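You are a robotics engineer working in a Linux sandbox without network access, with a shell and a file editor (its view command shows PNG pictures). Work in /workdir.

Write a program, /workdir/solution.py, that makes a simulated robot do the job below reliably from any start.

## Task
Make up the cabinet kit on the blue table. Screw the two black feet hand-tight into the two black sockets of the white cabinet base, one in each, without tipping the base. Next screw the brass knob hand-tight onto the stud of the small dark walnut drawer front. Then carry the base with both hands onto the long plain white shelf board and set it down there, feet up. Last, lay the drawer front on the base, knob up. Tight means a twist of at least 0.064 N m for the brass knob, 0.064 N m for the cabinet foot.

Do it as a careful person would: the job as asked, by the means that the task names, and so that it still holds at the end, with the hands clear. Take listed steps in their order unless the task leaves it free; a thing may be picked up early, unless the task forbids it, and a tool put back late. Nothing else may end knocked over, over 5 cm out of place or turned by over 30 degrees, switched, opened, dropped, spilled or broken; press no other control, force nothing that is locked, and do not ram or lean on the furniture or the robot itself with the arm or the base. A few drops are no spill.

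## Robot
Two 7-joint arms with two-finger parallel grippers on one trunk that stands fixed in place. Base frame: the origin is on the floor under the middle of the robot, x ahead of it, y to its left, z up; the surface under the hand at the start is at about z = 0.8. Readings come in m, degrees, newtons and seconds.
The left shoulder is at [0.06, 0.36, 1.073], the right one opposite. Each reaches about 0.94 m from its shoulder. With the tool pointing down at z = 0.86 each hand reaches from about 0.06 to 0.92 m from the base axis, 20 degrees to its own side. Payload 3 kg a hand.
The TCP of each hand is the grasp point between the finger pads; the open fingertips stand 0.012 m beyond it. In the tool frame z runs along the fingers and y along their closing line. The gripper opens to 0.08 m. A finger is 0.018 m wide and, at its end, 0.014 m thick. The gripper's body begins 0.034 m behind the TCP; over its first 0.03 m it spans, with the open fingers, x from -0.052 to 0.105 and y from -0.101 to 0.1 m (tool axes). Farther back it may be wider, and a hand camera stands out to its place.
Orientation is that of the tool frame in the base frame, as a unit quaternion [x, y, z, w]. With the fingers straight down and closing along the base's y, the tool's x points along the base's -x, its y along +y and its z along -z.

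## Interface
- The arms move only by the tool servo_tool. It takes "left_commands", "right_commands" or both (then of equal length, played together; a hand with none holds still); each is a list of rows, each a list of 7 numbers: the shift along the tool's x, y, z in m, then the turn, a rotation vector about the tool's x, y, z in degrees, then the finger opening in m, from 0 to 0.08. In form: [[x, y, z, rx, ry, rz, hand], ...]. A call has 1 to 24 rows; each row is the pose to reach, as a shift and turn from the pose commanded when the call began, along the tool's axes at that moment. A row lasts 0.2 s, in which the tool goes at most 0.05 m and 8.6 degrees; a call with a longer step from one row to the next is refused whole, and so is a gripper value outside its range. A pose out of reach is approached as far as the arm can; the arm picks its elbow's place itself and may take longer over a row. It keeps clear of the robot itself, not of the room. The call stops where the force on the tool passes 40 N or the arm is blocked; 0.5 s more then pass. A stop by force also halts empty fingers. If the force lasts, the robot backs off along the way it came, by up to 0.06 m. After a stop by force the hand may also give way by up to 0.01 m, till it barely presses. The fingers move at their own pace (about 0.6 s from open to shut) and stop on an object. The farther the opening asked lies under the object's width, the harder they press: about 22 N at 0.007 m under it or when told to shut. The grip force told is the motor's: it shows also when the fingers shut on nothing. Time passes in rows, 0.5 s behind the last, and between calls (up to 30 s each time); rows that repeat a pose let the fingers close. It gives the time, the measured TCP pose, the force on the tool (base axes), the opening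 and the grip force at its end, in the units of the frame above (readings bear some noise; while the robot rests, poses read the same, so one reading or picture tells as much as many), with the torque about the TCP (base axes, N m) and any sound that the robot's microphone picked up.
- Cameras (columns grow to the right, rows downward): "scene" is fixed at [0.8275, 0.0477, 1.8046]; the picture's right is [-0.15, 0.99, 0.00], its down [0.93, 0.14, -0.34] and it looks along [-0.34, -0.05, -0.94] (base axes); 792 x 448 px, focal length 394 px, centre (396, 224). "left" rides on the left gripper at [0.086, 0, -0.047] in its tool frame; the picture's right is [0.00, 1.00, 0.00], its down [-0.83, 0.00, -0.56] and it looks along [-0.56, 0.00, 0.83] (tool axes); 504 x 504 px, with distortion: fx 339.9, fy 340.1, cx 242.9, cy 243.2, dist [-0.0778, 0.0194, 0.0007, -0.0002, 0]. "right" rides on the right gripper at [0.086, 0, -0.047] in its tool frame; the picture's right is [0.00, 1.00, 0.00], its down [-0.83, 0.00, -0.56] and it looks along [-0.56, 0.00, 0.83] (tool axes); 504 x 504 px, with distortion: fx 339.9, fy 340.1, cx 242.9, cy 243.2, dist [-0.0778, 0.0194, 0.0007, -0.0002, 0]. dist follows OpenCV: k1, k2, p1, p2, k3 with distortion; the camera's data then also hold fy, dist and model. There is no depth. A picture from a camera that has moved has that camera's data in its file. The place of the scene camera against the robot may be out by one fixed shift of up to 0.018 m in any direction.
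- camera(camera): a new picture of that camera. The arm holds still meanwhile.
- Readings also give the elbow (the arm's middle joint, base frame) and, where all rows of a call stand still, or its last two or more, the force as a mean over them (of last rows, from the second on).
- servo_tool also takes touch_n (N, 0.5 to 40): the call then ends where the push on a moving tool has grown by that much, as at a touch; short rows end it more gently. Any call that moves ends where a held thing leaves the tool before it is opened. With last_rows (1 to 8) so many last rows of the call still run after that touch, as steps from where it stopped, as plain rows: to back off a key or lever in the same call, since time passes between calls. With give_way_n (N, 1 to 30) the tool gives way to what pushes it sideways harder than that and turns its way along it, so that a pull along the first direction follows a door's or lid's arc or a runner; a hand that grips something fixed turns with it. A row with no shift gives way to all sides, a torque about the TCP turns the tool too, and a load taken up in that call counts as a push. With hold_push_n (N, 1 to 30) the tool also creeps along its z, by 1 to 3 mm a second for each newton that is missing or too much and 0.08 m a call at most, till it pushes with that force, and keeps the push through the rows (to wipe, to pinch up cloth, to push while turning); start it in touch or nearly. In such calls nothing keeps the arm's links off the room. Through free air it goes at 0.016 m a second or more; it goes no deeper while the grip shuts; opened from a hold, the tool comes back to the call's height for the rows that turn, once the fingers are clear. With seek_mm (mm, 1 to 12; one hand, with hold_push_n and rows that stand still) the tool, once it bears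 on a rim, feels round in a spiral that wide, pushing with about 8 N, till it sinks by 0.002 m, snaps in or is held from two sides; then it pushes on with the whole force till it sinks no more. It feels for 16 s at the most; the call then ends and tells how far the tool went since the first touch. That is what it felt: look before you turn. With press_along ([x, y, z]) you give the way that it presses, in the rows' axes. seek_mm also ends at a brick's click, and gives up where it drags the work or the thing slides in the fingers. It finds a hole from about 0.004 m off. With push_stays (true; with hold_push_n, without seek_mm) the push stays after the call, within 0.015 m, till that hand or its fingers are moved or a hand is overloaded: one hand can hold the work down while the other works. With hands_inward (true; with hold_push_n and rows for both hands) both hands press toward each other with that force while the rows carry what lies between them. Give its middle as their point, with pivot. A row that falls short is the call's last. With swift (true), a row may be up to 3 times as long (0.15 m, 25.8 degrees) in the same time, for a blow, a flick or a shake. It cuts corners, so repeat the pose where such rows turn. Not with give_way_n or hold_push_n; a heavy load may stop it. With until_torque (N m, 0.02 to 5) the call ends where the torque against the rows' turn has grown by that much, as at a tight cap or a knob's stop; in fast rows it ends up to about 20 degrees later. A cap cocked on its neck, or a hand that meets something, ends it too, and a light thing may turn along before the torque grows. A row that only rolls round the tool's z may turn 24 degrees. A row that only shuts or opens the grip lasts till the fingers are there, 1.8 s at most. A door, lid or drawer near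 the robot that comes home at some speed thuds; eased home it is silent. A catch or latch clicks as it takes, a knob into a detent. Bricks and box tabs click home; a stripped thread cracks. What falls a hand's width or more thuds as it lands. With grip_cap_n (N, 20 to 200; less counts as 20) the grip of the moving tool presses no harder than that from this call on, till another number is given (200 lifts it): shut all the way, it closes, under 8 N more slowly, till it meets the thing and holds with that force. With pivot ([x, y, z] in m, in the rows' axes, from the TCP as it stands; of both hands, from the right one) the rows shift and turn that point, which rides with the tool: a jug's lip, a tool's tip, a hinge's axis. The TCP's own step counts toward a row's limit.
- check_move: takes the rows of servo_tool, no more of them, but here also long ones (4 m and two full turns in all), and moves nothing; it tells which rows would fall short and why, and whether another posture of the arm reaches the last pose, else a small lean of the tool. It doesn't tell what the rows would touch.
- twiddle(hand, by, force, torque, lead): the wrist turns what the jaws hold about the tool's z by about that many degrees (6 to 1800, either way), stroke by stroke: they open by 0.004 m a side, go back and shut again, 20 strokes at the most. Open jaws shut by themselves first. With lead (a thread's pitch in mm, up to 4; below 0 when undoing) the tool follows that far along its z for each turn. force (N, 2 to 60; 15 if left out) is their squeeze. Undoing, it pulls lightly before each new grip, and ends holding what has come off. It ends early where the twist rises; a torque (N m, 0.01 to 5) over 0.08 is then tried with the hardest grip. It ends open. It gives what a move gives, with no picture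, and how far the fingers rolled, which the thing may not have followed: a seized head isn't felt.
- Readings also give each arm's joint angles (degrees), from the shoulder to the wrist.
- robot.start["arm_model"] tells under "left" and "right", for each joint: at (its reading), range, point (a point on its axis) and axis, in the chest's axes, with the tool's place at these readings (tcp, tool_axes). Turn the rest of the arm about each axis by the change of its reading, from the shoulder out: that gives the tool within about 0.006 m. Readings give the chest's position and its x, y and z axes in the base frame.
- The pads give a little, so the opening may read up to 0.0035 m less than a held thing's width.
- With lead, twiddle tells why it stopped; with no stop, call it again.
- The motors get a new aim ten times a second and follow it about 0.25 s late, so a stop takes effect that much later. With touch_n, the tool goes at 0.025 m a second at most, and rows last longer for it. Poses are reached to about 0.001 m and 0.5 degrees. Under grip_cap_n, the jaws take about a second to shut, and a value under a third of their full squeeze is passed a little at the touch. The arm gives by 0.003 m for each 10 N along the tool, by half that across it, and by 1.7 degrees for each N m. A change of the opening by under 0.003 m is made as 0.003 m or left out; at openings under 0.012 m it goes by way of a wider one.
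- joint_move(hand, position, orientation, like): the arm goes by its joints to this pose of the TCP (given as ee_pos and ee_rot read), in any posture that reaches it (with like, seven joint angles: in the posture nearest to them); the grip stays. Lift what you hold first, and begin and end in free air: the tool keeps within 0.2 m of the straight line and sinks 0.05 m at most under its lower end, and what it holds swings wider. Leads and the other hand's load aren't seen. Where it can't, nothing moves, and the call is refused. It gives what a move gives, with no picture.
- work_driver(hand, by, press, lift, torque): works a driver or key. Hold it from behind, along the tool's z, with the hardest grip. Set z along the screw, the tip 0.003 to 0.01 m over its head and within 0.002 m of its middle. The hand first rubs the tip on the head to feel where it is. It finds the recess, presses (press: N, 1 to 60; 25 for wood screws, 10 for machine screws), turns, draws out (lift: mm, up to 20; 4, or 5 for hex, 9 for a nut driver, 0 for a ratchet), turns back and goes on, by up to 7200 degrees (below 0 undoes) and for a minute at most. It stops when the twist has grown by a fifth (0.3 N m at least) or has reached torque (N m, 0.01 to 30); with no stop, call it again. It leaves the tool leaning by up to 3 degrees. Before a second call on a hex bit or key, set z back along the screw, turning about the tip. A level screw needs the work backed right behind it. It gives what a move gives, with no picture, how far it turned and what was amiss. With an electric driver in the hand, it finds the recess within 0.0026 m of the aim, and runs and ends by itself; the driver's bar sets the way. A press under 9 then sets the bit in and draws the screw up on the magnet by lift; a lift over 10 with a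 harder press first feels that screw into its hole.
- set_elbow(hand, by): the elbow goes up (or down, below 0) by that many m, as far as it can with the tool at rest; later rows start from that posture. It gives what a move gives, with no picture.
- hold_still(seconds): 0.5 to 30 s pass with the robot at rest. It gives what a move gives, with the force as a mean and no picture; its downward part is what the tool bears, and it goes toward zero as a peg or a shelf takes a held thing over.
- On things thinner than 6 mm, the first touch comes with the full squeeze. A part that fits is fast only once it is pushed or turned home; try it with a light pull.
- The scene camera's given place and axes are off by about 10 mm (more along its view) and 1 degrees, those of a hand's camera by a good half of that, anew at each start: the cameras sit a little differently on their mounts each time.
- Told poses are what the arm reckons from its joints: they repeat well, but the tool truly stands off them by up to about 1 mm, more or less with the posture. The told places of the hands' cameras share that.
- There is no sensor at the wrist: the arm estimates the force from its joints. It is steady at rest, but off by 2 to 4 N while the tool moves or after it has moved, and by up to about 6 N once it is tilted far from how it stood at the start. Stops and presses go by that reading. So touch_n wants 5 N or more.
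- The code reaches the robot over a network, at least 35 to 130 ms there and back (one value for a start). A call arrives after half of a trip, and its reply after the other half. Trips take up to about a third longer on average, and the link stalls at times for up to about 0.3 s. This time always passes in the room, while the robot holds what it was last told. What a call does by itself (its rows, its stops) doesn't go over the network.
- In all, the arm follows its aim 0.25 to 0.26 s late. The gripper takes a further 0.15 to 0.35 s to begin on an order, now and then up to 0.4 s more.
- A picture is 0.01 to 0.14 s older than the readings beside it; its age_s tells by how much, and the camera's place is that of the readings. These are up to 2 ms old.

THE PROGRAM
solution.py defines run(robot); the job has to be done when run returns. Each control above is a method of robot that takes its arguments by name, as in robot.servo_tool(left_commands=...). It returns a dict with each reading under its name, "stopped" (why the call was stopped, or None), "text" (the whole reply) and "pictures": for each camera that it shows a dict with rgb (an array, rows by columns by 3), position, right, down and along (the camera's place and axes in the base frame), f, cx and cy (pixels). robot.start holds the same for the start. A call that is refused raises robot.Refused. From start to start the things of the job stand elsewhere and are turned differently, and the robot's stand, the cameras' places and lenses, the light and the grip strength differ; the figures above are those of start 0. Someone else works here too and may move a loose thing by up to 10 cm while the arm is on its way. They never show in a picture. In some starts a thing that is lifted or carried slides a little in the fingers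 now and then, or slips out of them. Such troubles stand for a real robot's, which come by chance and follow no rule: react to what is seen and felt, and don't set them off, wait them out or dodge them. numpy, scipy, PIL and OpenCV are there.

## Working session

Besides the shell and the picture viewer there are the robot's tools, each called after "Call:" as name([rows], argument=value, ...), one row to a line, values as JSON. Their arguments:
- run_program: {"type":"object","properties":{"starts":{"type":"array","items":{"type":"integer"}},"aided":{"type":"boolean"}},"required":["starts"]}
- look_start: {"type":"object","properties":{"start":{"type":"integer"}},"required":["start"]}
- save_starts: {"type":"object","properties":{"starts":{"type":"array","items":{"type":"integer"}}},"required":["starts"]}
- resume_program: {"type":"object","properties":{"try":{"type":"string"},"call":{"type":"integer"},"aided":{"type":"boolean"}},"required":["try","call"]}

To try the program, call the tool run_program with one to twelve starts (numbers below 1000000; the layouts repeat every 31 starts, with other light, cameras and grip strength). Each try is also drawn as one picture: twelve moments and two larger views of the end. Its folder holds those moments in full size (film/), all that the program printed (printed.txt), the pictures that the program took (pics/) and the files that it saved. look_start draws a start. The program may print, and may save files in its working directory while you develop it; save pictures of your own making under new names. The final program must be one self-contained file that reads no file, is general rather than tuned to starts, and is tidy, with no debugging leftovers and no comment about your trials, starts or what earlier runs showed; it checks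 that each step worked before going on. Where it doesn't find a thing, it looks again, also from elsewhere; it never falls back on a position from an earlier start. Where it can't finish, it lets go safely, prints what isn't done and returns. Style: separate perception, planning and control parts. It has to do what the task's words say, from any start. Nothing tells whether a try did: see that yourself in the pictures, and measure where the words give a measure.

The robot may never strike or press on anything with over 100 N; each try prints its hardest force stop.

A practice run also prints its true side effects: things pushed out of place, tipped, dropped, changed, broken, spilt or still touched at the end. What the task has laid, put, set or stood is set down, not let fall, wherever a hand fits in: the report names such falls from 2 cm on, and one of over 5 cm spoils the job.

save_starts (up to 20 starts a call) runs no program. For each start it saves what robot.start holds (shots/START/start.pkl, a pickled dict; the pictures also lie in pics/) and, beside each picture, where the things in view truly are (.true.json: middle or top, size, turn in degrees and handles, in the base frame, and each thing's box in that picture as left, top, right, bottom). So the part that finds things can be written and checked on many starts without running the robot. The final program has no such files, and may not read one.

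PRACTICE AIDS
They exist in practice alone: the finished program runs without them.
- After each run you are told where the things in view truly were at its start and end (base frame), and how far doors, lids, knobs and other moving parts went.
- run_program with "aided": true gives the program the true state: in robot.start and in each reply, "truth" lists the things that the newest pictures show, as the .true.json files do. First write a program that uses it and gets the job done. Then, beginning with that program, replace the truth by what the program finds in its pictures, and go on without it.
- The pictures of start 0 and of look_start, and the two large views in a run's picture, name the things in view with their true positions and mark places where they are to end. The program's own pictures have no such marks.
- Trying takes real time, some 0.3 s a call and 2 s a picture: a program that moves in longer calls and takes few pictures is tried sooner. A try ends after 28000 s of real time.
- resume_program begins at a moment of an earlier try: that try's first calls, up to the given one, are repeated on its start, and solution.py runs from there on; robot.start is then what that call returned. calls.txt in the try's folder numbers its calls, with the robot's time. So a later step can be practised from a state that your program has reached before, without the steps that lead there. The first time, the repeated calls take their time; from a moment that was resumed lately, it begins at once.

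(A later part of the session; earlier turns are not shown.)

```bash
cd /workdir && ls -la src dev runs && cat src/a_head.py
```

```text
dev:
total 2196
drwxr-xr-x 2 agent agent    4096 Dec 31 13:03 .
drwxr-xr-x 8 agent agent    4096 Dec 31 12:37 ..
-rwxr-xr-x 1 agent agent     172 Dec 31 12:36 build.sh
-rw-r--r-- 1 agent agent     476 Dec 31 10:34 camlib.py
-rw-r--r-- 1 agent agent    1536 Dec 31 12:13 colors.py
-rw-r--r-- 1 agent agent    6513 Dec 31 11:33 exp1.py
-rw-r--r-- 1 agent agent    5313 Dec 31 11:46 exp2.py
-rw-r--r-- 1 agent agent    6477 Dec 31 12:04 exp3.py
-rw-r--r-- 1 agent agent    1519 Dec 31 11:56 exp4.py
-rw-r--r-- 1 agent agent    4603 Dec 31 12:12 exp5.py
-rw-r--r-- 1 agent agent     998 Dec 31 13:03 lay.py
-rw-r--r-- 1 agent agent    2850 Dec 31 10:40 lib0.py
-rw-r--r-- 1 agent agent 1226047 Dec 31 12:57 m.png
-rw-r--r-- 1 agent agent  885288 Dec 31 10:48 m2.png
-rw-r--r-- 1 agent agent     625 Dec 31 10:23 mont.py
-rw-r--r-- 1 agent agent    2989 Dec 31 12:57 off.py
-rw-r--r-- 1 agent agent     731 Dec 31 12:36 rec.py
-rw-r--r-- 1 agent agent     724 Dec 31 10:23 summ.py
-rw-r--r-- 1 agent agent    1243 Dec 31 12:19 t1.py
-rw-r--r-- 1 agent agent     713 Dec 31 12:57 t10.py
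-rw-r--r-- 1 agent agent    1641 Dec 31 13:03 t11.py
-rw-r--r-- 1 agent agent    1104 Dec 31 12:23 t2.py
-rw-r--r-- 1 agent agent    2179 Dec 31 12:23 t3.py
-rw-r--r-- 1 agent agent     754 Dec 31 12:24 t4.py
-rw-r--r-- 1 agent agent    1999 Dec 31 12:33 t5.py
-rw-r--r-- 1 agent agent    1219 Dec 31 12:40 t6.py
-rw-r--r-- 1 agent agent     806 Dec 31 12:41 t7.py
-rw-r--r-- 1 agent agent    2705 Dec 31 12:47 t8.py
-rw-r--r-- 1 agent agent     455 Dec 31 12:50 t9.py
-rw-r--r-- 1 agent agent    1116 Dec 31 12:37 x1.py

runs:
total 92
drwxr-xr-x 23 agent agent 4096 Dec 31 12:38 .
drwxr-xr-x  8 agent agent 4096 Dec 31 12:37 ..
drwxr-xr-x  4 agent agent 4096 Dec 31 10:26 003_start0
drwxr-xr-x  4 agent agent 4096 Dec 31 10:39 004_start0
drwxr-xr-x  4 agent agent 4096 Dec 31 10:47 005_start0
drwxr-xr-x  4 agent agent 4096 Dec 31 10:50 006_start0
drwxr-xr-x  4 agent agent 4096 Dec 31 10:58 007_start0
drwxr-xr-x  4 agent agent 4096 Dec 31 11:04 008_start0
drwxr-xr-x  4 agent agent 4096 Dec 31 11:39 009_start1
drwxr-xr-x  4 agent agent 4096 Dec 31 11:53 010_start1
drwxr-xr-x  4 agent agent 4096 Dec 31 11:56 011_start1
drwxr-xr-x  4 agent agent 4096 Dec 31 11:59 012_start0
drwxr-xr-x  4 agent agent 4096 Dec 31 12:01 013_start1
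drwxr-xr-x  4 agent agent 4096 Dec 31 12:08 014_start1
drwxr-xr-x  4 agent agent 4096 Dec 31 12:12 015_start1
drwxr-xr-x  4 agent agent 4096 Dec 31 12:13 016_start1
drwxr-xr-x  4 agent agent 4096 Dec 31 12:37 017_start12
drwxr-xr-x  4 agent agent 4096 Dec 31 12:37 017_start2
drwxr-xr-x  4 agent agent 4096 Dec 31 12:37 017_start3
drwxr-xr-x  4 agent agent 4096 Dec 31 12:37 017_start7
drwxr-xr-x  4 agent agent 4096 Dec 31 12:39 018_start12
drwxr-xr-x  4 agent agent 4096 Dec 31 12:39 018_start2
drwxr-xr-x  4 agent agent 4096 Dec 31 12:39 018_start3

src:
total 72
drwxr-xr-x 2 agent agent  4096 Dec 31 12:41 .
drwxr-xr-x 8 agent agent  4096 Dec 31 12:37 ..
-rw-r--r-- 1 agent agent  8806 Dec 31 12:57 a_head.py
-rw-r--r-- 1 agent agent 23305 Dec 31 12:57 b_perception.py
-rw-r--r-- 1 agent agent 19222 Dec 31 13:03 c_planning.py
-rw-r--r-- 1 agent agent  4925 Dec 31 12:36 d_control.py
"""Make up the cabinet kit: feet into the base, knob onto the drawer front,
base onto the shelf with both hands, drawer front onto the base.

The file has five parts: geometry and the kit's shapes, perception, planning,
control, and the job. Lengths are in m, angles in degrees, forces in N.
"""
from copy import copy
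from dataclasses import dataclass, field
from itertools import product

import cv2
import numpy as np
from scipy import ndimage
from scipy.spatial import ConvexHull
from scipy.spatial.transform import Rotation


class Setback(Exception):
    """A step went wrong, or a thing is not where it was: let go, look again and go on."""


# =============================================================================
# Geometry and the kit's shapes
# =============================================================================

UP = np.array([0.0, 0.0, 1.0])
HANDS = ("left", "right")


def turn(vector):
    """Rotation matrix of a rotation vector in degrees."""
    return Rotation.from_rotvec(np.array(vector, float), degrees=True).as_matrix()


def turn_vector(matrix):
    return Rotation.from_matrix(matrix).as_rotvec(degrees=True)


def wrap(angle, period=360.0):
    return (angle + period / 2) % period - period / 2


def heading(vector):
    return float(np.degrees(np.arctan2(vector[1], vector[0])))


def direction(angle):
    return turn(UP * angle)[:, 0]


def at_height(point, z):
    return np.array([point[0], point[1], z])


def apart(a, b):
    """Distance of points as seen from above."""
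    return np.linalg.norm(np.asarray(a)[..., :2] - np.asarray(b)[..., :2], axis=-1)


def lean_of(axis):
    """The level rotation vector that takes the vertical to this axis."""
    hinge = np.cross(UP, axis)
    size = np.linalg.norm(hinge)
    angle = np.degrees(np.arctan2(size, axis[2]))
    return hinge / size * angle if size > 1e-9 else np.array([angle, 0.0, 0.0])


@dataclass(eq=False)
class Pose:
    p: np.ndarray
    R: np.ndarray = field(default_factory=lambda: np.eye(3))

    def apply(self, points):
        return np.asarray(points) @ self.R.T + self.p

    def __matmul__(self, other):
        return Pose(self.apply(other.p), self.R @ other.R)

    def inverse(self):
        return Pose(-self.R.T @ self.p, self.R.T)

    def shifted(self, by):
        return Pose(self.p + by, self.R)

    def at(self, z):
        return Pose(at_height(self.p, z), self.R)

    def turned(self, vector, about):
        """This pose, turned about a point."""
        rotation = turn(vector)
        return Pose(about + rotation @ (self.p - about), rotation @ self.R)

    @property
    def axis(self):
        return self.R[:, 2]

    @property
    def yaw(self):
        return heading(self.R[:, 0])

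    @property
    def tilt(self):
        return float(np.linalg.norm(lean_of(self.axis)))


def level_pose(point, z, yaw=0.0):
    return Pose(at_height(point, z), turn(UP * yaw))


class Piece:
    """A convex solid of one colour, with sample points along its edges."""

    def __init__(self, vertices, colour, spacing, edges_above=-1.0):
        self.vertices, self.colour = np.array(vertices, float), colour
        hull = ConvexHull(self.vertices)
        self.planes = np.unique(hull.equations.round(7), axis=0)
        samples = []
        for face, neighbours in enumerate(hull.neighbors):
            for other in neighbours[neighbours > face]:
                first, second = hull.equations[[face, other], :3]
                a, b = self.vertices[np.intersect1d(hull.simplices[face], hull.simplices[other])]
                if first @ second > 0.9999 or min(a[2], b[2]) < edges_above:
                    continue
                length = np.linalg.norm(b - a)
                count = max(1, round(length / spacing))
                samples += [(a + (b - a) * (k + 0.5) / count, (b - a) / length, first, second)
                            for k in range(count)]
        self.points, self.tangents, self.face_a, self.face_b = np.swapaxes(samples, 0, 1)

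    def crossed_by(self, eye, rays, until):
        """Which of the lines eye + t * ray, with 0 < t < until, pass through the solid."""
        slope = rays @ self.planes[:, :3].T
        slope[slope == 0] = 1e-12
        t = -(self.planes[:, :3] @ eye + self.planes[:, 3] + 1e-4) / slope
        enters = np.where(slope < 0, t, 0).max(axis=1)
        leaves = np.where(slope > 0, t, until).min(axis=1)
        return enters < np.minimum(leaves, until)


def slab(size, colour, spacing):
    """A board. Only its top edges are used: the lower ones lie in its own shadow."""
    rounded = size - [0.0008, 0.0008, 0.0004]
    corners = np.array(list(product((-0.5, 0.5), (-0.5, 0.5), (0, 1)))) * rounded
    return [Piece(corners, colour, spacing, edges_above=size[2] / 2)]


def lathe(profile, colour, spacing, origin=(0, 0, 0)):
    """A round part, from (radius, height) pairs, bottom first."""
    circle = np.array([direction(angle) for angle in range(0, 360, 10)])
    rings = [circle * radius + UP * z + origin for radius, z in profile]
    return [Piece(np.vstack([low, high]), colour, spacing)
            for low, high in zip(rings, rings[1:]) if high[0, 2] > low[0, 2]]


def vertices_of(shape):
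    return np.vstack([piece.vertices for piece in shape])


def pad_shape(opening):
    """The black finger pads, in the tool frame."""
    boxes = [((-0.0086, 0.0079), (-0.0003, 0.0079)), ((0.0077, 0.008), (0.0005, 0.0095))]
    return [Piece(list(product(x, side * (opening / 2 + np.array(y)), (-0.0054, 0.0106))),
                  "black", 0.001) for side in (-1, 1) for x, y in boxes]


TABLE_Z = 0.8
SHELF_SIZE = np.array([0.55, 0.30, 0.016])
BASE_SIZE = np.array([0.30, 0.20, 0.018])
FRONT_SIZE = np.array([0.16, 0.09, 0.018])
SOCKETS = np.array([[0.09, 0, 0.03], [-0.09, 0, 0.03]])   # their tops, on the base
STUD = UP * FRONT_SIZE[2]                                 # its root, on the drawer front
STUD_LENGTH = 0.006
THREAD_TURN = 540.0                                       # from where a thread takes to its seat

SOCKET_PROFILE = [(0.0246, -0.012), (0.0246, 0)]
FOOT_PROFILE = [(0.0145, 0), (0.0145, 0.0652), (0.0273, 0.0652), (0.0273, 0.0785)]
KNOB_PROFILE = [(0.0107, 0), (0.007, 0.006), (0.007, 0.011), (0.0156, 0.0178), (0.0156, 0.0248),
                (0.0087, 0.0297), (0.001, 0.031)]

SOCKET_SHAPES = [lathe(SOCKET_PROFILE, "black", 0.003, socket) for socket in SOCKETS]


@dataclass(eq=False)
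class Part:
    """A kind of screw-on part. Its frame has the origin under it and z along its axis."""
    name: str
    hand: str
    colour: str
    profile: list
    width: float        # of the head, by which it is held
    head: float         # height of the head's middle
    opening: float      # of the fingers round the head
    pitch: float        # of the thread
    seat_push: float    # keeps the board from turning until the twist is well over hand-tight
    stand_off: float    # held this far beyond its seat, it leaves the seat in the camera's view
    lying_tilt: float   # of its axis when it lies on its side
    righting: float     # it rights itself when let go with this tilt

    def __post_init__(self):
        self.shape = self.shape_at(np.zeros(3))

    def shape_at(self, origin):
        return lathe(self.profile, self.colour, self.width / 15, origin)

    def head_of(self, pose):
        return pose.apply(UP * self.head)

    @property
    def travel(self):
        return self.pitch * THREAD_TURN / 360


FOOT = Part("foot", "right", "black", FOOT_PROFILE, width=0.056, head=0.072, opening=0.08,
            pitch=0.003, seat_push=5, stand_off=0.038, lying_tilt=79, righting=0)
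KNOB = Part("knob", "left", "brass", KNOB_PROFILE, width=0.032, head=0.021, opening=0.055,
            pitch=0.002, seat_push=12, stand_off=0.01, lying_tilt=73, righting=15)


@dataclass(eq=False)
class Board:
    """A kind of board. Its frame has the origin under its middle and x along its length."""
    name: str
    size: np.ndarray
    bare: list
    part: Part = None
    seats: tuple = ()   # where its parts sit when they are screwed home

    def __post_init__(self):
        self.fittings = [self.part.shape_at(seat) for seat in self.seats]

    def rim(self, pose):
        return pose.apply(self.bare[0].points)

    def inset(self, pose, points):
        """How far points lie inside the board's outline, as seen from above."""
        local = (np.asarray(points) - pose.p) @ turn(UP * pose.yaw)
        return np.min(self.size[:2] / 2 - np.abs(local[..., :2]), axis=-1)


SHELF = Board("shelf", SHELF_SIZE, slab(SHELF_SIZE, "white", 0.012))
BASE = Board("base", BASE_SIZE, sum(SOCKET_SHAPES, slab(BASE_SIZE, "white", 0.008)), FOOT, SOCKETS)
FRONT = Board("drawer front", FRONT_SIZE, slab(FRONT_SIZE, "walnut", 0.004), KNOB, [STUD])
BOARDS = (SHELF, BASE, FRONT)
```

```bash
cd /workdir && cat src/b_perception.py
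```

```text
# =============================================================================
# Perception
# =============================================================================

# How far a fit may stray from its guess: x, y, z in m, then turns about them in degrees.
FIXED = (1e-6, 1e-6, 1e-6, 1e-4, 1e-4, 1e-4)
TURNING = (1e-6, 1e-6, 1e-6, 0.3, 0.3, 0.3)
STANDING = (0.05, 0.05, 1e-5, 1e-3, 1e-3, 1e-3)
UPRIGHT = (0.05, 0.05, 0.02, 1e-3, 1e-3, 1e-3)
FLAT = (0.05, 0.05, 1e-5, 1e-3, 1e-3, 20)
LEVEL = (0.05, 0.05, 0.02, 1e-3, 1e-3, 20)
FREE = (0.05, 0.05, 0.02, 30, 30, 30)

COARSE = (24, 16, 12, 8, 5, 3, 2.5, 2.5)      # edge search ranges of a fit's rounds, px
FINE = (10, 6, 4, 2.5, 2.5, 2.5)

CELL = 0.004                                   # of the maps of the table
MAP_X, MAP_Y = np.arange(0.10, 1.08, CELL), np.arange(-0.62, 0.62, CELL)
MAP_XY = np.stack(np.meshgrid(MAP_X, MAP_Y, indexing="ij"), axis=-1)
CLUTTER_HEIGHT = 0.055                         # taken for all that is neither table nor kit


def map_index(points):
    points = np.asarray(points)
    return tuple(np.clip(np.rint((points[..., k] - axis[0]) / CELL).astype(int), 0, len(axis) - 1)
                 for k, axis in enumerate((MAP_X, MAP_Y)))


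def fill(image, points, value):
    """Paint the convex hull of (column, row) points."""
    fine = np.rint(np.clip(points, -1e4, 1e4) * 16).astype(np.int32)
    cv2.fillConvexPoly(image, cv2.convexHull(fine), value, shift=4)


def fill_map(image, points, value):
    fill(image, (points[:, 1::-1] - [MAP_Y[0], MAP_X[0]]) / CELL, value)


def grown(image, radius):
    size = 2 * round(radius) + 1
    return cv2.dilate(image, cv2.getStructuringElement(cv2.MORPH_ELLIPSE, (size, size)))


def sample(image, pixels):
    return ndimage.map_coordinates(image, [pixels[..., 1], pixels[..., 0]], order=1)


class Camera:
    """What has been learnt of a hand camera: its colour cast, and how it is off its told place."""

    TABLE_HUE = np.array([0.87, 1.0, 1.15])
    WHITE = 180.0

    def __init__(self):
        self.gains = None
        self.mount = Pose(np.zeros(3))      # in the tool frame
        self.placed = self.aimed = False    # whether the mount's shift and its turn are known

    def balance(self, rgb):
        """The first picture sets the gains: its bluish part is table, its bright part shelf."""
        if self.gains is None:
            pixels = cv2.blur(rgb, (7, 7))[::3, ::3].reshape(-1, 3)
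            pixels = pixels[pixels[:, 1] > 60]
            warmth = np.log((pixels[:, 0] + 1) / (pixels[:, 2] + 1))
            table = np.median(pixels[np.abs(warmth - np.percentile(warmth, 15)) < 0.08], axis=0)
            level = self.WHITE / np.percentile(pixels[:, 1], 93)
            self.gains = (level * self.TABLE_HUE * table[1] / table).astype(np.float32)
        return rgb * self.gains


class View:
    """A hand camera's picture, undistorted and sorted into the colours of the kit."""

    def __init__(self, picture, camera, tool, opening):
        self.camera, self.tool = camera, tool
        axes = np.array([picture["right"], picture["down"], picture["along"]]).T
        told = Pose(np.array(picture["position"]), Rotation.from_matrix(axes).as_matrix())
        self.told = tool.inverse() @ told
        self.f, self.centre = picture["f"], np.array([picture["cx"], picture["cy"]])
        pinhole = np.array([[self.f, 0, picture["cx"]], [0, self.f, picture["cy"]], [0, 0, 1]])
        lens = pinhole.copy()
        lens[1, 1] = picture.get("fy", self.f)
        rgb = cv2.undistort(np.asarray(picture["rgb"], np.float32), lens,
                            np.array(picture.get("dist", np.zeros(5)), float), None, pinhole)
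        self.rgb = camera.balance(rgb)
        self.clear = np.zeros(rgb.shape[:2], np.float32)
        self.clear[3:-3, 3:-3] = 1
        self._sort_colours()
        if not camera.placed:
            place_camera(self, opening)
        self._hide_fingers(opening)

    @property
    def pose(self):
        return self.tool @ self.camera.mount @ self.told

    def _sort_colours(self):
        """masks tell where each colour is; contrasts fall sharply at that colour's outline."""
        red, green, blue = cv2.split(cv2.GaussianBlur(self.rgb, (0, 0), 0.8) + 6)
        warmth, yellow = np.log(red / blue), np.log(green / np.sqrt(red * blue))
        brass = (warmth > 0.3) & (yellow > 0.07)
        table = (warmth < -0.14) & (green > 42) & (np.abs(yellow) < 0.08)
        walnut = (warmth > 0.1) & (yellow < 0.05) & (green < 140) & (red > 1.08 * green)
        grey = ~(brass | table | walnut) & (warmth < 0.25)
        masks = dict(brass=brass, table=table, walnut=walnut,
                     black=grey & (green < 115), white=grey & (green > 100))
        self.masks = {name: mask.astype(np.float32) for name, mask in masks.items()}
        self.contrasts = dict(white=red, black=-70 * np.log(blue + 4), brass=2 * (green - blue),
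                              walnut=2 * (red - blue) - 0.3 * blue)

    def _hide_fingers(self, opening):
        margin = 0.001 if self.camera.placed else 0.01
        sections = [(0.012, -0.001, 0.014), (-0.005, -0.001, 0.016), (-0.04, 0.006, 0.03)]
        for side, stretch in product((-1, 1), (sections[:2], sections[1:])):
            corners = [(x * (0.009 + margin), side * (opening / 2 + y), z + margin)
                       for z, inner, outer in stretch
                       for y in (inner - margin, outer + margin) for x in (-1, 1)]
            fill(self.clear, self.project(self.tool.apply(corners)), 0)
        body = list(product((-0.02, 0.02), (-0.1, 0.1), (-0.033 + margin, -0.06)))
        fill(self.clear, self.project(self.tool.apply(body)), 0)

    def silhouette(self, shape, pose):
        image = np.zeros(self.clear.shape, np.uint8)
        for piece in shape:
            fill(image, self.project(pose.apply(piece.vertices)), 1)
        return image

    def without(self, things):
        """This view with the places of some (shape, pose) pairs left out."""
        view = copy(self)
        for shape, pose in things:
            view.clear = view.clear * (1 - grown(self.silhouette(shape, pose), 4))
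        return view

    def project(self, points):
        local = self.pose.inverse().apply(points)
        return self.centre + self.f * local[..., :2] / np.maximum(local[..., 2:], 1e-4)

    def on_level(self, pixel, z):
        """The point at height z that a pixel shows."""
        pose = self.pose
        ray = pose.R @ np.append((np.asarray(pixel) - self.centre) / self.f, 1)
        return pose.p + ray * (z - pose.p[2]) / ray[2]

    def pixels_per_metre(self, point):
        return self.f / max(self.pose.inverse().apply(point)[2], 1e-3)


def outline(view, shape, pose):
    """Yield for each piece its colour, its visible outline points and their normals in the picture."""
    eye = pose.inverse().apply(view.pose.p)
    for piece in shape:
        rays = piece.points - eye
        chosen = np.flatnonzero(np.sum(rays * piece.face_a, 1) * np.sum(rays * piece.face_b, 1) < 0)
        for other in shape:
            if other is not piece and len(chosen):
                until = np.inf if other.colour == piece.colour else 0.999
                chosen = chosen[~other.crossed_by(eye, rays[chosen], until)]
        outward = np.cross(piece.tangents[chosen], rays[chosen])
        outward *= np.sign(np.sum(outward * (piece.face_a + piece.face_b)[chosen], 1))[:, None]
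        normals = (outward @ pose.R.T @ view.pose.R)[:, :2]
        normals /= np.linalg.norm(normals, axis=1, keepdims=True) + 1e-12
        points = pose.apply(piece.points[chosen])
        seen = sample(view.clear, view.project(points)) > 0.99
        if seen.any():
            yield piece.colour, points[seen], normals[seen]


def edge_offsets(view, colour, points, normals, span):
    """How many px outward of each outline point the colour's edge lies; NaN where there is none."""
    steps = np.arange(-span - 2, span + 2.01, 0.5)
    pixels = view.project(points)[:, None] + steps[:, None] * normals[:, None]
    contrast, mask = sample(view.contrasts[colour], pixels), sample(view.masks[colour], pixels)
    fall = contrast[:, 2:-4] - contrast[:, 4:-2]
    before, here, after = fall[:, :-2], fall[:, 1:-1], fall[:, 2:]
    steps = steps[4:-4]
    merit = (here * (here >= before) * (here > after) * mask[:, :-8] * (1 - 0.7 * mask[:, 8:])
             * sample(view.clear, pixels[:, 8:]) * (1 - 0.5 * np.abs(steps) / span))
    best = np.arange(len(points)), merit.argmax(axis=1)
    bend = np.maximum(2 * here[best] - before[best] - after[best], 1e-6)
    offsets = steps[best[1]] + 0.25 * (after[best] - before[best]) / bend
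    return np.where(merit[best] > 2.5, offsets, np.nan)


def edge_equations(views, shape, pose, span):
    """The edge offsets of all views, and how they change with the pose and with the camera's mount."""
    offsets, slopes = [np.zeros(0)], [np.zeros((0, 12))]
    for view in views:
        camera = view.pose
        for colour, points, normals in outline(view, shape, pose):
            local = camera.inverse().apply(points)
            depth = local[:, 2:]
            inward = -np.sum(normals * local[:, :2], 1, keepdims=True) / depth
            by_local = view.f / depth * np.hstack([normals, inward])
            by_world = by_local @ camera.R.T
            offsets.append(edge_offsets(view, colour, points, normals, span))
            by_turn, by_swing = (np.radians(np.cross(points - centre, by_world))
                                 for centre in (pose.p, view.tool.p))
            slopes.append(np.hstack([by_world, by_turn,
                                     -by_world @ view.tool.R, -by_swing @ view.tool.R]))
    return np.concatenate(offsets), np.vstack(slopes)


def difference(pose, origin):
    return np.concatenate([pose.p - origin.p, turn_vector(pose.R @ origin.R.T)])


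def stepped(pose, step):
    return Pose(pose.p + step[:3], turn(step[3:]) @ pose.R)


def fit(views, shape, guess, play, spans=COARSE, mount_play=()):
    """Move a shape till its outline lies on the pictures' edges; with mount_play, the camera too.

    Returns the pose and the share of the outline that the pictures bear out.
    """
    pose, camera = guess, views[0].camera
    mount_guess, play = camera.mount, np.array(play + mount_play)
    for span in spans:
        offsets, slopes = edge_equations(views, shape, pose, span)
        found = np.isfinite(offsets)
        if found.sum() < 10:
            return pose, 0.0
        offsets, slopes = offsets[found], slopes[found, :len(play)] * play
        strayed = np.append(difference(pose, guess), difference(camera.mount, mount_guess))[:len(play)]
        step = np.zeros(len(play))
        for scale in (span, span / 2, span / 4, span / 4):
            weighted = slopes.T / (1 + ((offsets - slopes @ step) / scale) ** 2)
            step = np.linalg.solve(weighted @ slopes + np.eye(len(play)),
                                   weighted @ offsets - strayed / play)
        step *= play
        pose = stepped(pose, step[:6])
        if mount_play:
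            camera.mount = stepped(camera.mount, step[6:])
    offsets, _ = edge_equations(views, shape, pose, spans[-1])
    return pose, float(np.sum(np.abs(offsets) < 0.7 * spans[-1]) / max(len(offsets), 20))



def place_camera(view, opening):
    """Find the shift of a camera's mount from where its picture shows the finger pads."""
    pads, camera = pad_shape(opening), view.camera
    _, points, normals = zip(*outline(view, pads, view.tool))
    points, normals = np.vstack(points)[::3], np.vstack(normals)[::3]
    shifts = np.mgrid[-0.025:0.025:0.0012, -0.018:0.018:0.0012, -0.03:0.03:0.0012].reshape(3, -1).T
    pixels = view.project(points - (shifts @ view.tool.R.T)[:, None])
    darkness = cv2.GaussianBlur(view.contrasts["black"], (0, 0), 2)
    fall = sample(darkness, pixels - 4 * normals) - sample(darkness, pixels + 4 * normals)
    merit = np.clip(fall, -40, 40) * sample(view.masks["black"], pixels - 4 * normals)
    camera.mount = Pose(shifts[merit.sum(axis=1).argmax()])
    _, score = fit([view], pads, view.tool, FIXED, FINE, (0.01, 0.01, 0.01, 0.3, 0.02, 0.3))
    camera.placed = score > 0.55
    if not camera.placed:
        camera.mount = Pose(np.zeros(3))


def aim_cameras(views):
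    """Find the turn of each camera's mount from how the bare base looks from different sides."""
    for camera in {view.camera for view in views if view.camera.placed and not view.camera.aimed}:
        mount = camera.mount
        own = [view for view in views if view.camera is camera]
        guess = match_board(views, BASE, TABLE_Z)
        camera.aimed = fit(own, BASE.bare, guess, FLAT, COARSE, TURNING)[1] > 0.6
        if not camera.aimed:
            camera.mount = mount


def best_fit(views, shape, guesses, play, spans=COARSE):
    return max((fit(views, shape, guess, play, spans) for guess in guesses), key=lambda f: f[1])


@dataclass
class Scene:
    """Where the things were last seen, and which seats have their part screwed in."""
    poses: dict = field(default_factory=dict)
    fitted: dict = field(default_factory=lambda: {board: [] for board in BOARDS})
    loose: dict = field(default_factory=lambda: {FOOT: [], KNOB: []})
    clutter: np.ndarray = field(default_factory=lambda: np.zeros(MAP_XY.shape[:2], np.uint8))

    def shape(self, board):
        return sum((board.fittings[seat] for seat in self.fitted[board]), board.bare)

    def free_seats(self, board):
        return [seat for seat in range(len(board.seats)) if seat not in self.fitted[board]]

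    def seat(self, board, seat):
        return self.poses[board] @ Pose(board.seats[seat])

    def things(self, *but):
        """The (shape, pose) pairs of the kit, but for those with the poses given."""
        things = [(self.shape(board), pose) for board, pose in self.poses.items()]
        things += [(part.shape, pose) for part, poses in self.loose.items() for pose in poses]
        return [(shape, pose) for shape, pose in things if pose not in but]

    def relief(self, *but, under=np.inf):
        """A map of heights. With under, only what begins below that height counts."""
        heights = (TABLE_Z + CLUTTER_HEIGHT * self.clutter).astype(np.float32)
        solids = [pose.apply(piece.vertices) for shape, pose in self.things(*but) for piece in shape]
        for solid in sorted(solids, key=lambda points: points[:, 2].max()):
            if solid[:, 2].min() < under:
                fill_map(heights, solid, float(solid[:, 2].max()))
        return heights

    def support(self, points, boards=BOARDS):
        """The height of the table, or of the board that lies there."""
        heights = np.full(np.shape(points)[:-1], TABLE_Z)
        for board in boards:
            pose = self.poses[board]
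            over = board.inset(pose, points) > 0
            heights = np.maximum(heights, over * (pose.p[2] + board.size[2]))
        return heights

    def lies_on(self, board, lower):
        pose, under = self.poses[board], self.poses[lower]
        return (pose.tilt < 3 and abs(pose.p[2] - under.p[2] - lower.size[2]) < 0.006
                and lower.inset(under, board.rim(pose)).min() > -0.004)


def colour_map(views, colour, z):
    """For each cell at height z: in how many views it has that colour, and in how many it is seen."""
    points = np.dstack([MAP_XY, np.full(MAP_XY.shape[:2], z)])
    votes = seen = 0
    for view in views:
        pixels = view.project(points)
        votes = votes + sample(view.masks[colour] * view.clear, pixels)
        seen = seen + sample(view.clear, pixels)
    return votes, seen


def match_board(views, board, z):
    """The level pose at which a board's plan best matches the map of its colour."""
    votes, seen = colour_map(views, board.bare[0].colour, z + board.size[2])
    evidence = (2 * votes - seen) / np.maximum(seen, 1)
    half = int(np.linalg.norm(board.size) / 2 / CELL) + 6
    best, best_merit = None, -np.inf
    for yaw in range(0, 180, 3):
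        face, holes = np.zeros((2, 2 * half + 1, 2 * half + 1), np.float32)
        for piece in board.bare:
            plan = (piece.vertices @ turn(UP * yaw).T)[:, 1::-1] / CELL + half
            fill(face if piece is board.bare[0] else holes, plan, 1)
        zones = ((1, face - holes), (-0.5, grown(face, 4) - face), (-0.5, holes))
        kernel = sum(weight * zone / max(zone.sum(), 1) for weight, zone in zones)
        merit = cv2.filter2D(evidence, -1, kernel, borderType=cv2.BORDER_CONSTANT)
        if merit.max() > best_merit:
            best, best_merit = level_pose(MAP_XY.reshape(-1, 2)[merit.argmax()], z, yaw), merit.max()
    return best


def find_board(views, scene, board):
    """A board on the table or on the boards found before it, level or not; None if it isn't seen."""
    lower, shape = BOARDS[:BOARDS.index(board)], scene.shape(board)
    guess = match_board(views, board, TABLE_Z)
    z = float(scene.support(guess.p, lower))
    if z > TABLE_Z:
        guess = match_board(views, board, z)
    pose, score = fit(views, shape, guess, FLAT)
    if scene.support(board.rim(guess), lower).max() > TABLE_Z or score < 0.5:
        askew, askew_score = fit(views, shape, pose, FREE)
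        if askew_score > score + 0.1 and (askew.tilt > 2.5 or abs(askew.p[2] - z) > 0.007):
            pose, score = askew, askew_score
    if score < 0.25:
        return None
    if board in scene.poses and abs(wrap(pose.yaw - scene.poses[board].yaw)) > 90:
        return pose @ Pose(np.zeros(3), turn(UP * 180))
    return pose


def resting_poses(part, point, z):
    """A part standing, then lying in all directions, with its middle over a point."""
    vertices, poses = vertices_of(part.shape), []
    for lean in [np.zeros(3)] + [part.lying_tilt * direction(way) for way in range(0, 360, 15)]:
        rotation = turn(lean)
        origin = point - rotation[:, 2] * 0.75 * part.head
        poses.append(Pose(at_height(origin, z - (vertices @ rotation[2]).min()), rotation))
    return poses


def overlap(silhouette, region, clear):
    return np.sum(silhouette * region * clear) / max(np.sum(np.maximum(silhouette, region) * clear), 1)


def likeness(views, part, pose):
    """How well the part's colour fills its silhouette and no more, over the views that show it."""
    shares = []
    for view in views:
        silhouette = view.silhouette(part.shape, pose)
        if sample(view.clear, view.project(pose.apply(vertices_of(part.shape)))).mean() > 0.7:
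            around = grown(silhouette, 0.25 * part.width * view.pixels_per_metre(pose.p))
            shares.append(overlap(silhouette, view.masks[part.colour] * around, view.clear))
    return sum(shares) / (len(shares) + 0.2)


def part_blobs(view, scene, part):
    """Yield the patches of a picture that have the part's colour and size, each with its place."""
    mask = (view.masks[part.colour] * view.clear).astype(np.uint8)
    mask = cv2.morphologyEx(mask, cv2.MORPH_OPEN, np.ones((5, 5), np.uint8))
    count, labels, stats, centroids = cv2.connectedComponentsWithStats(mask)
    for label in range(1, count):
        point = view.on_level(centroids[label], TABLE_Z + part.width / 2)
        size = np.sqrt(stats[label, cv2.CC_STAT_AREA]) / view.pixels_per_metre(point)
        on_map = MAP_X[0] < point[0] < MAP_X[-1] and MAP_Y[0] < point[1] < MAP_Y[-1]
        if on_map and 0.55 < size / part.width < 2.0:
            yield labels == label, centroids[label], float(scene.support(point))


def guess_part(view, part, blob, centroid, z):
    """The standing pose and the best lying pose that would explain a patch."""
    poses = []
    for pose in resting_poses(part, np.zeros(3), z):
        middle = pose.apply(UP * 0.75 * part.head)
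        poses.append(pose.shifted(view.on_level(centroid, middle[2]) - middle))
    return poses[0], max(poses[1:], key=lambda pose: overlap(
        view.silhouette(part.shape, pose), blob, view.clear))


def find_parts(views, scene, part, count):
    """Up to count loose parts, standing or lying."""
    alike = [([piece for piece in scene.shape(board) if piece.colour == part.colour], pose)
             for board, pose in scene.poses.items()]
    views, candidates = [view.without(alike) for view in views], []
    for view in views:
        for blob in part_blobs(view, scene, part):
            for guess, play in zip(guess_part(view, part, *blob), (UPRIGHT, FREE)):
                pose, _ = fit(views, part.shape, guess, play, COARSE[1:])
                if abs(pose.apply(vertices_of(part.shape))[:, 2].min() - blob[2]) < 0.022:
                    candidates.append((likeness(views, part, pose) + 0.03 * (play is UPRIGHT), pose))
    found = []
    for merit, pose in sorted(candidates, key=lambda candidate: -candidate[0]):
        distinct = all(apart(part.head_of(pose), part.head_of(other)) > 0.7 * part.width
                       for other in found)
        if merit > 0.62 and distinct:
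            found.append(pose if pose.tilt > 12 else settled(scene, pose))
    return found[:count]


def settled(scene, pose):
    """A standing part, put exactly on what it stands on."""
    z = float(scene.support(pose.p))
    return level_pose(pose.p, z if pose.p[2] < z + 0.007 else pose.p[2])


def find_clutter(views, scene):
    """The cells that no view shows as bare table, and that are no part of the kit."""
    kit = grown((Scene(scene.poses, scene.fitted, scene.loose).relief() > TABLE_Z + 0.001)
                .astype(np.uint8), 3)
    votes, _ = colour_map(views, "table", TABLE_Z)
    _, seen = colour_map([view.without(scene.things()) for view in views], "table", TABLE_Z)
    shaded = (seen < 0.5) & (grown(kit, 0.05 / CELL) > 0)
    clutter = ((votes < 0.5) & (kit == 0) & ~shaded).astype(np.uint8)
    return cv2.morphologyEx(clutter, cv2.MORPH_OPEN, np.ones((4, 4), np.uint8))


def read_scene(views, scene):
    """Bring the scene up to date from views of the whole table; returns what wasn't found."""
    if not scene.fitted[BASE]:
        aim_cameras(views)
    for board in BOARDS:
        pose = find_board(views, scene, board)
        if pose is None:
            return [board]
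        scene.poses[board] = pose
    missing = []
    for board in (BASE, FRONT):
        count = len(scene.free_seats(board))
        scene.loose[board.part] = find_parts(views, scene, board.part, count) if count else []
        if len(scene.loose[board.part]) < count:
            missing.append(board.part)
    scene.clutter = find_clutter(views, scene)
    return missing


def find_stud(view, front):
    """The root of the stud, from its bright end; failing that, the middle of the drawer front."""
    tip = front.apply(STUD + UP * STUD_LENGTH)
    scale, expected = view.pixels_per_metre(tip), view.project(tip)
    rows, columns = np.indices(view.clear.shape)
    near = np.hypot(columns - expected[0], rows - expected[1]) < 0.005 * scale
    shine = cv2.GaussianBlur(view.rgb[..., 2], (0, 0), 1)[near]
    if len(shine) == 0 or shine.max() < np.median(shine) + 25:
        return front.apply(STUD)
    weights = np.maximum(shine - (shine.max() + np.median(shine)) / 2, 0)
    pixel = [np.average(axis[near], weights=weights) for axis in (columns, rows)]
    return view.on_level(pixel, tip[2]) - UP * STUD_LENGTH
```

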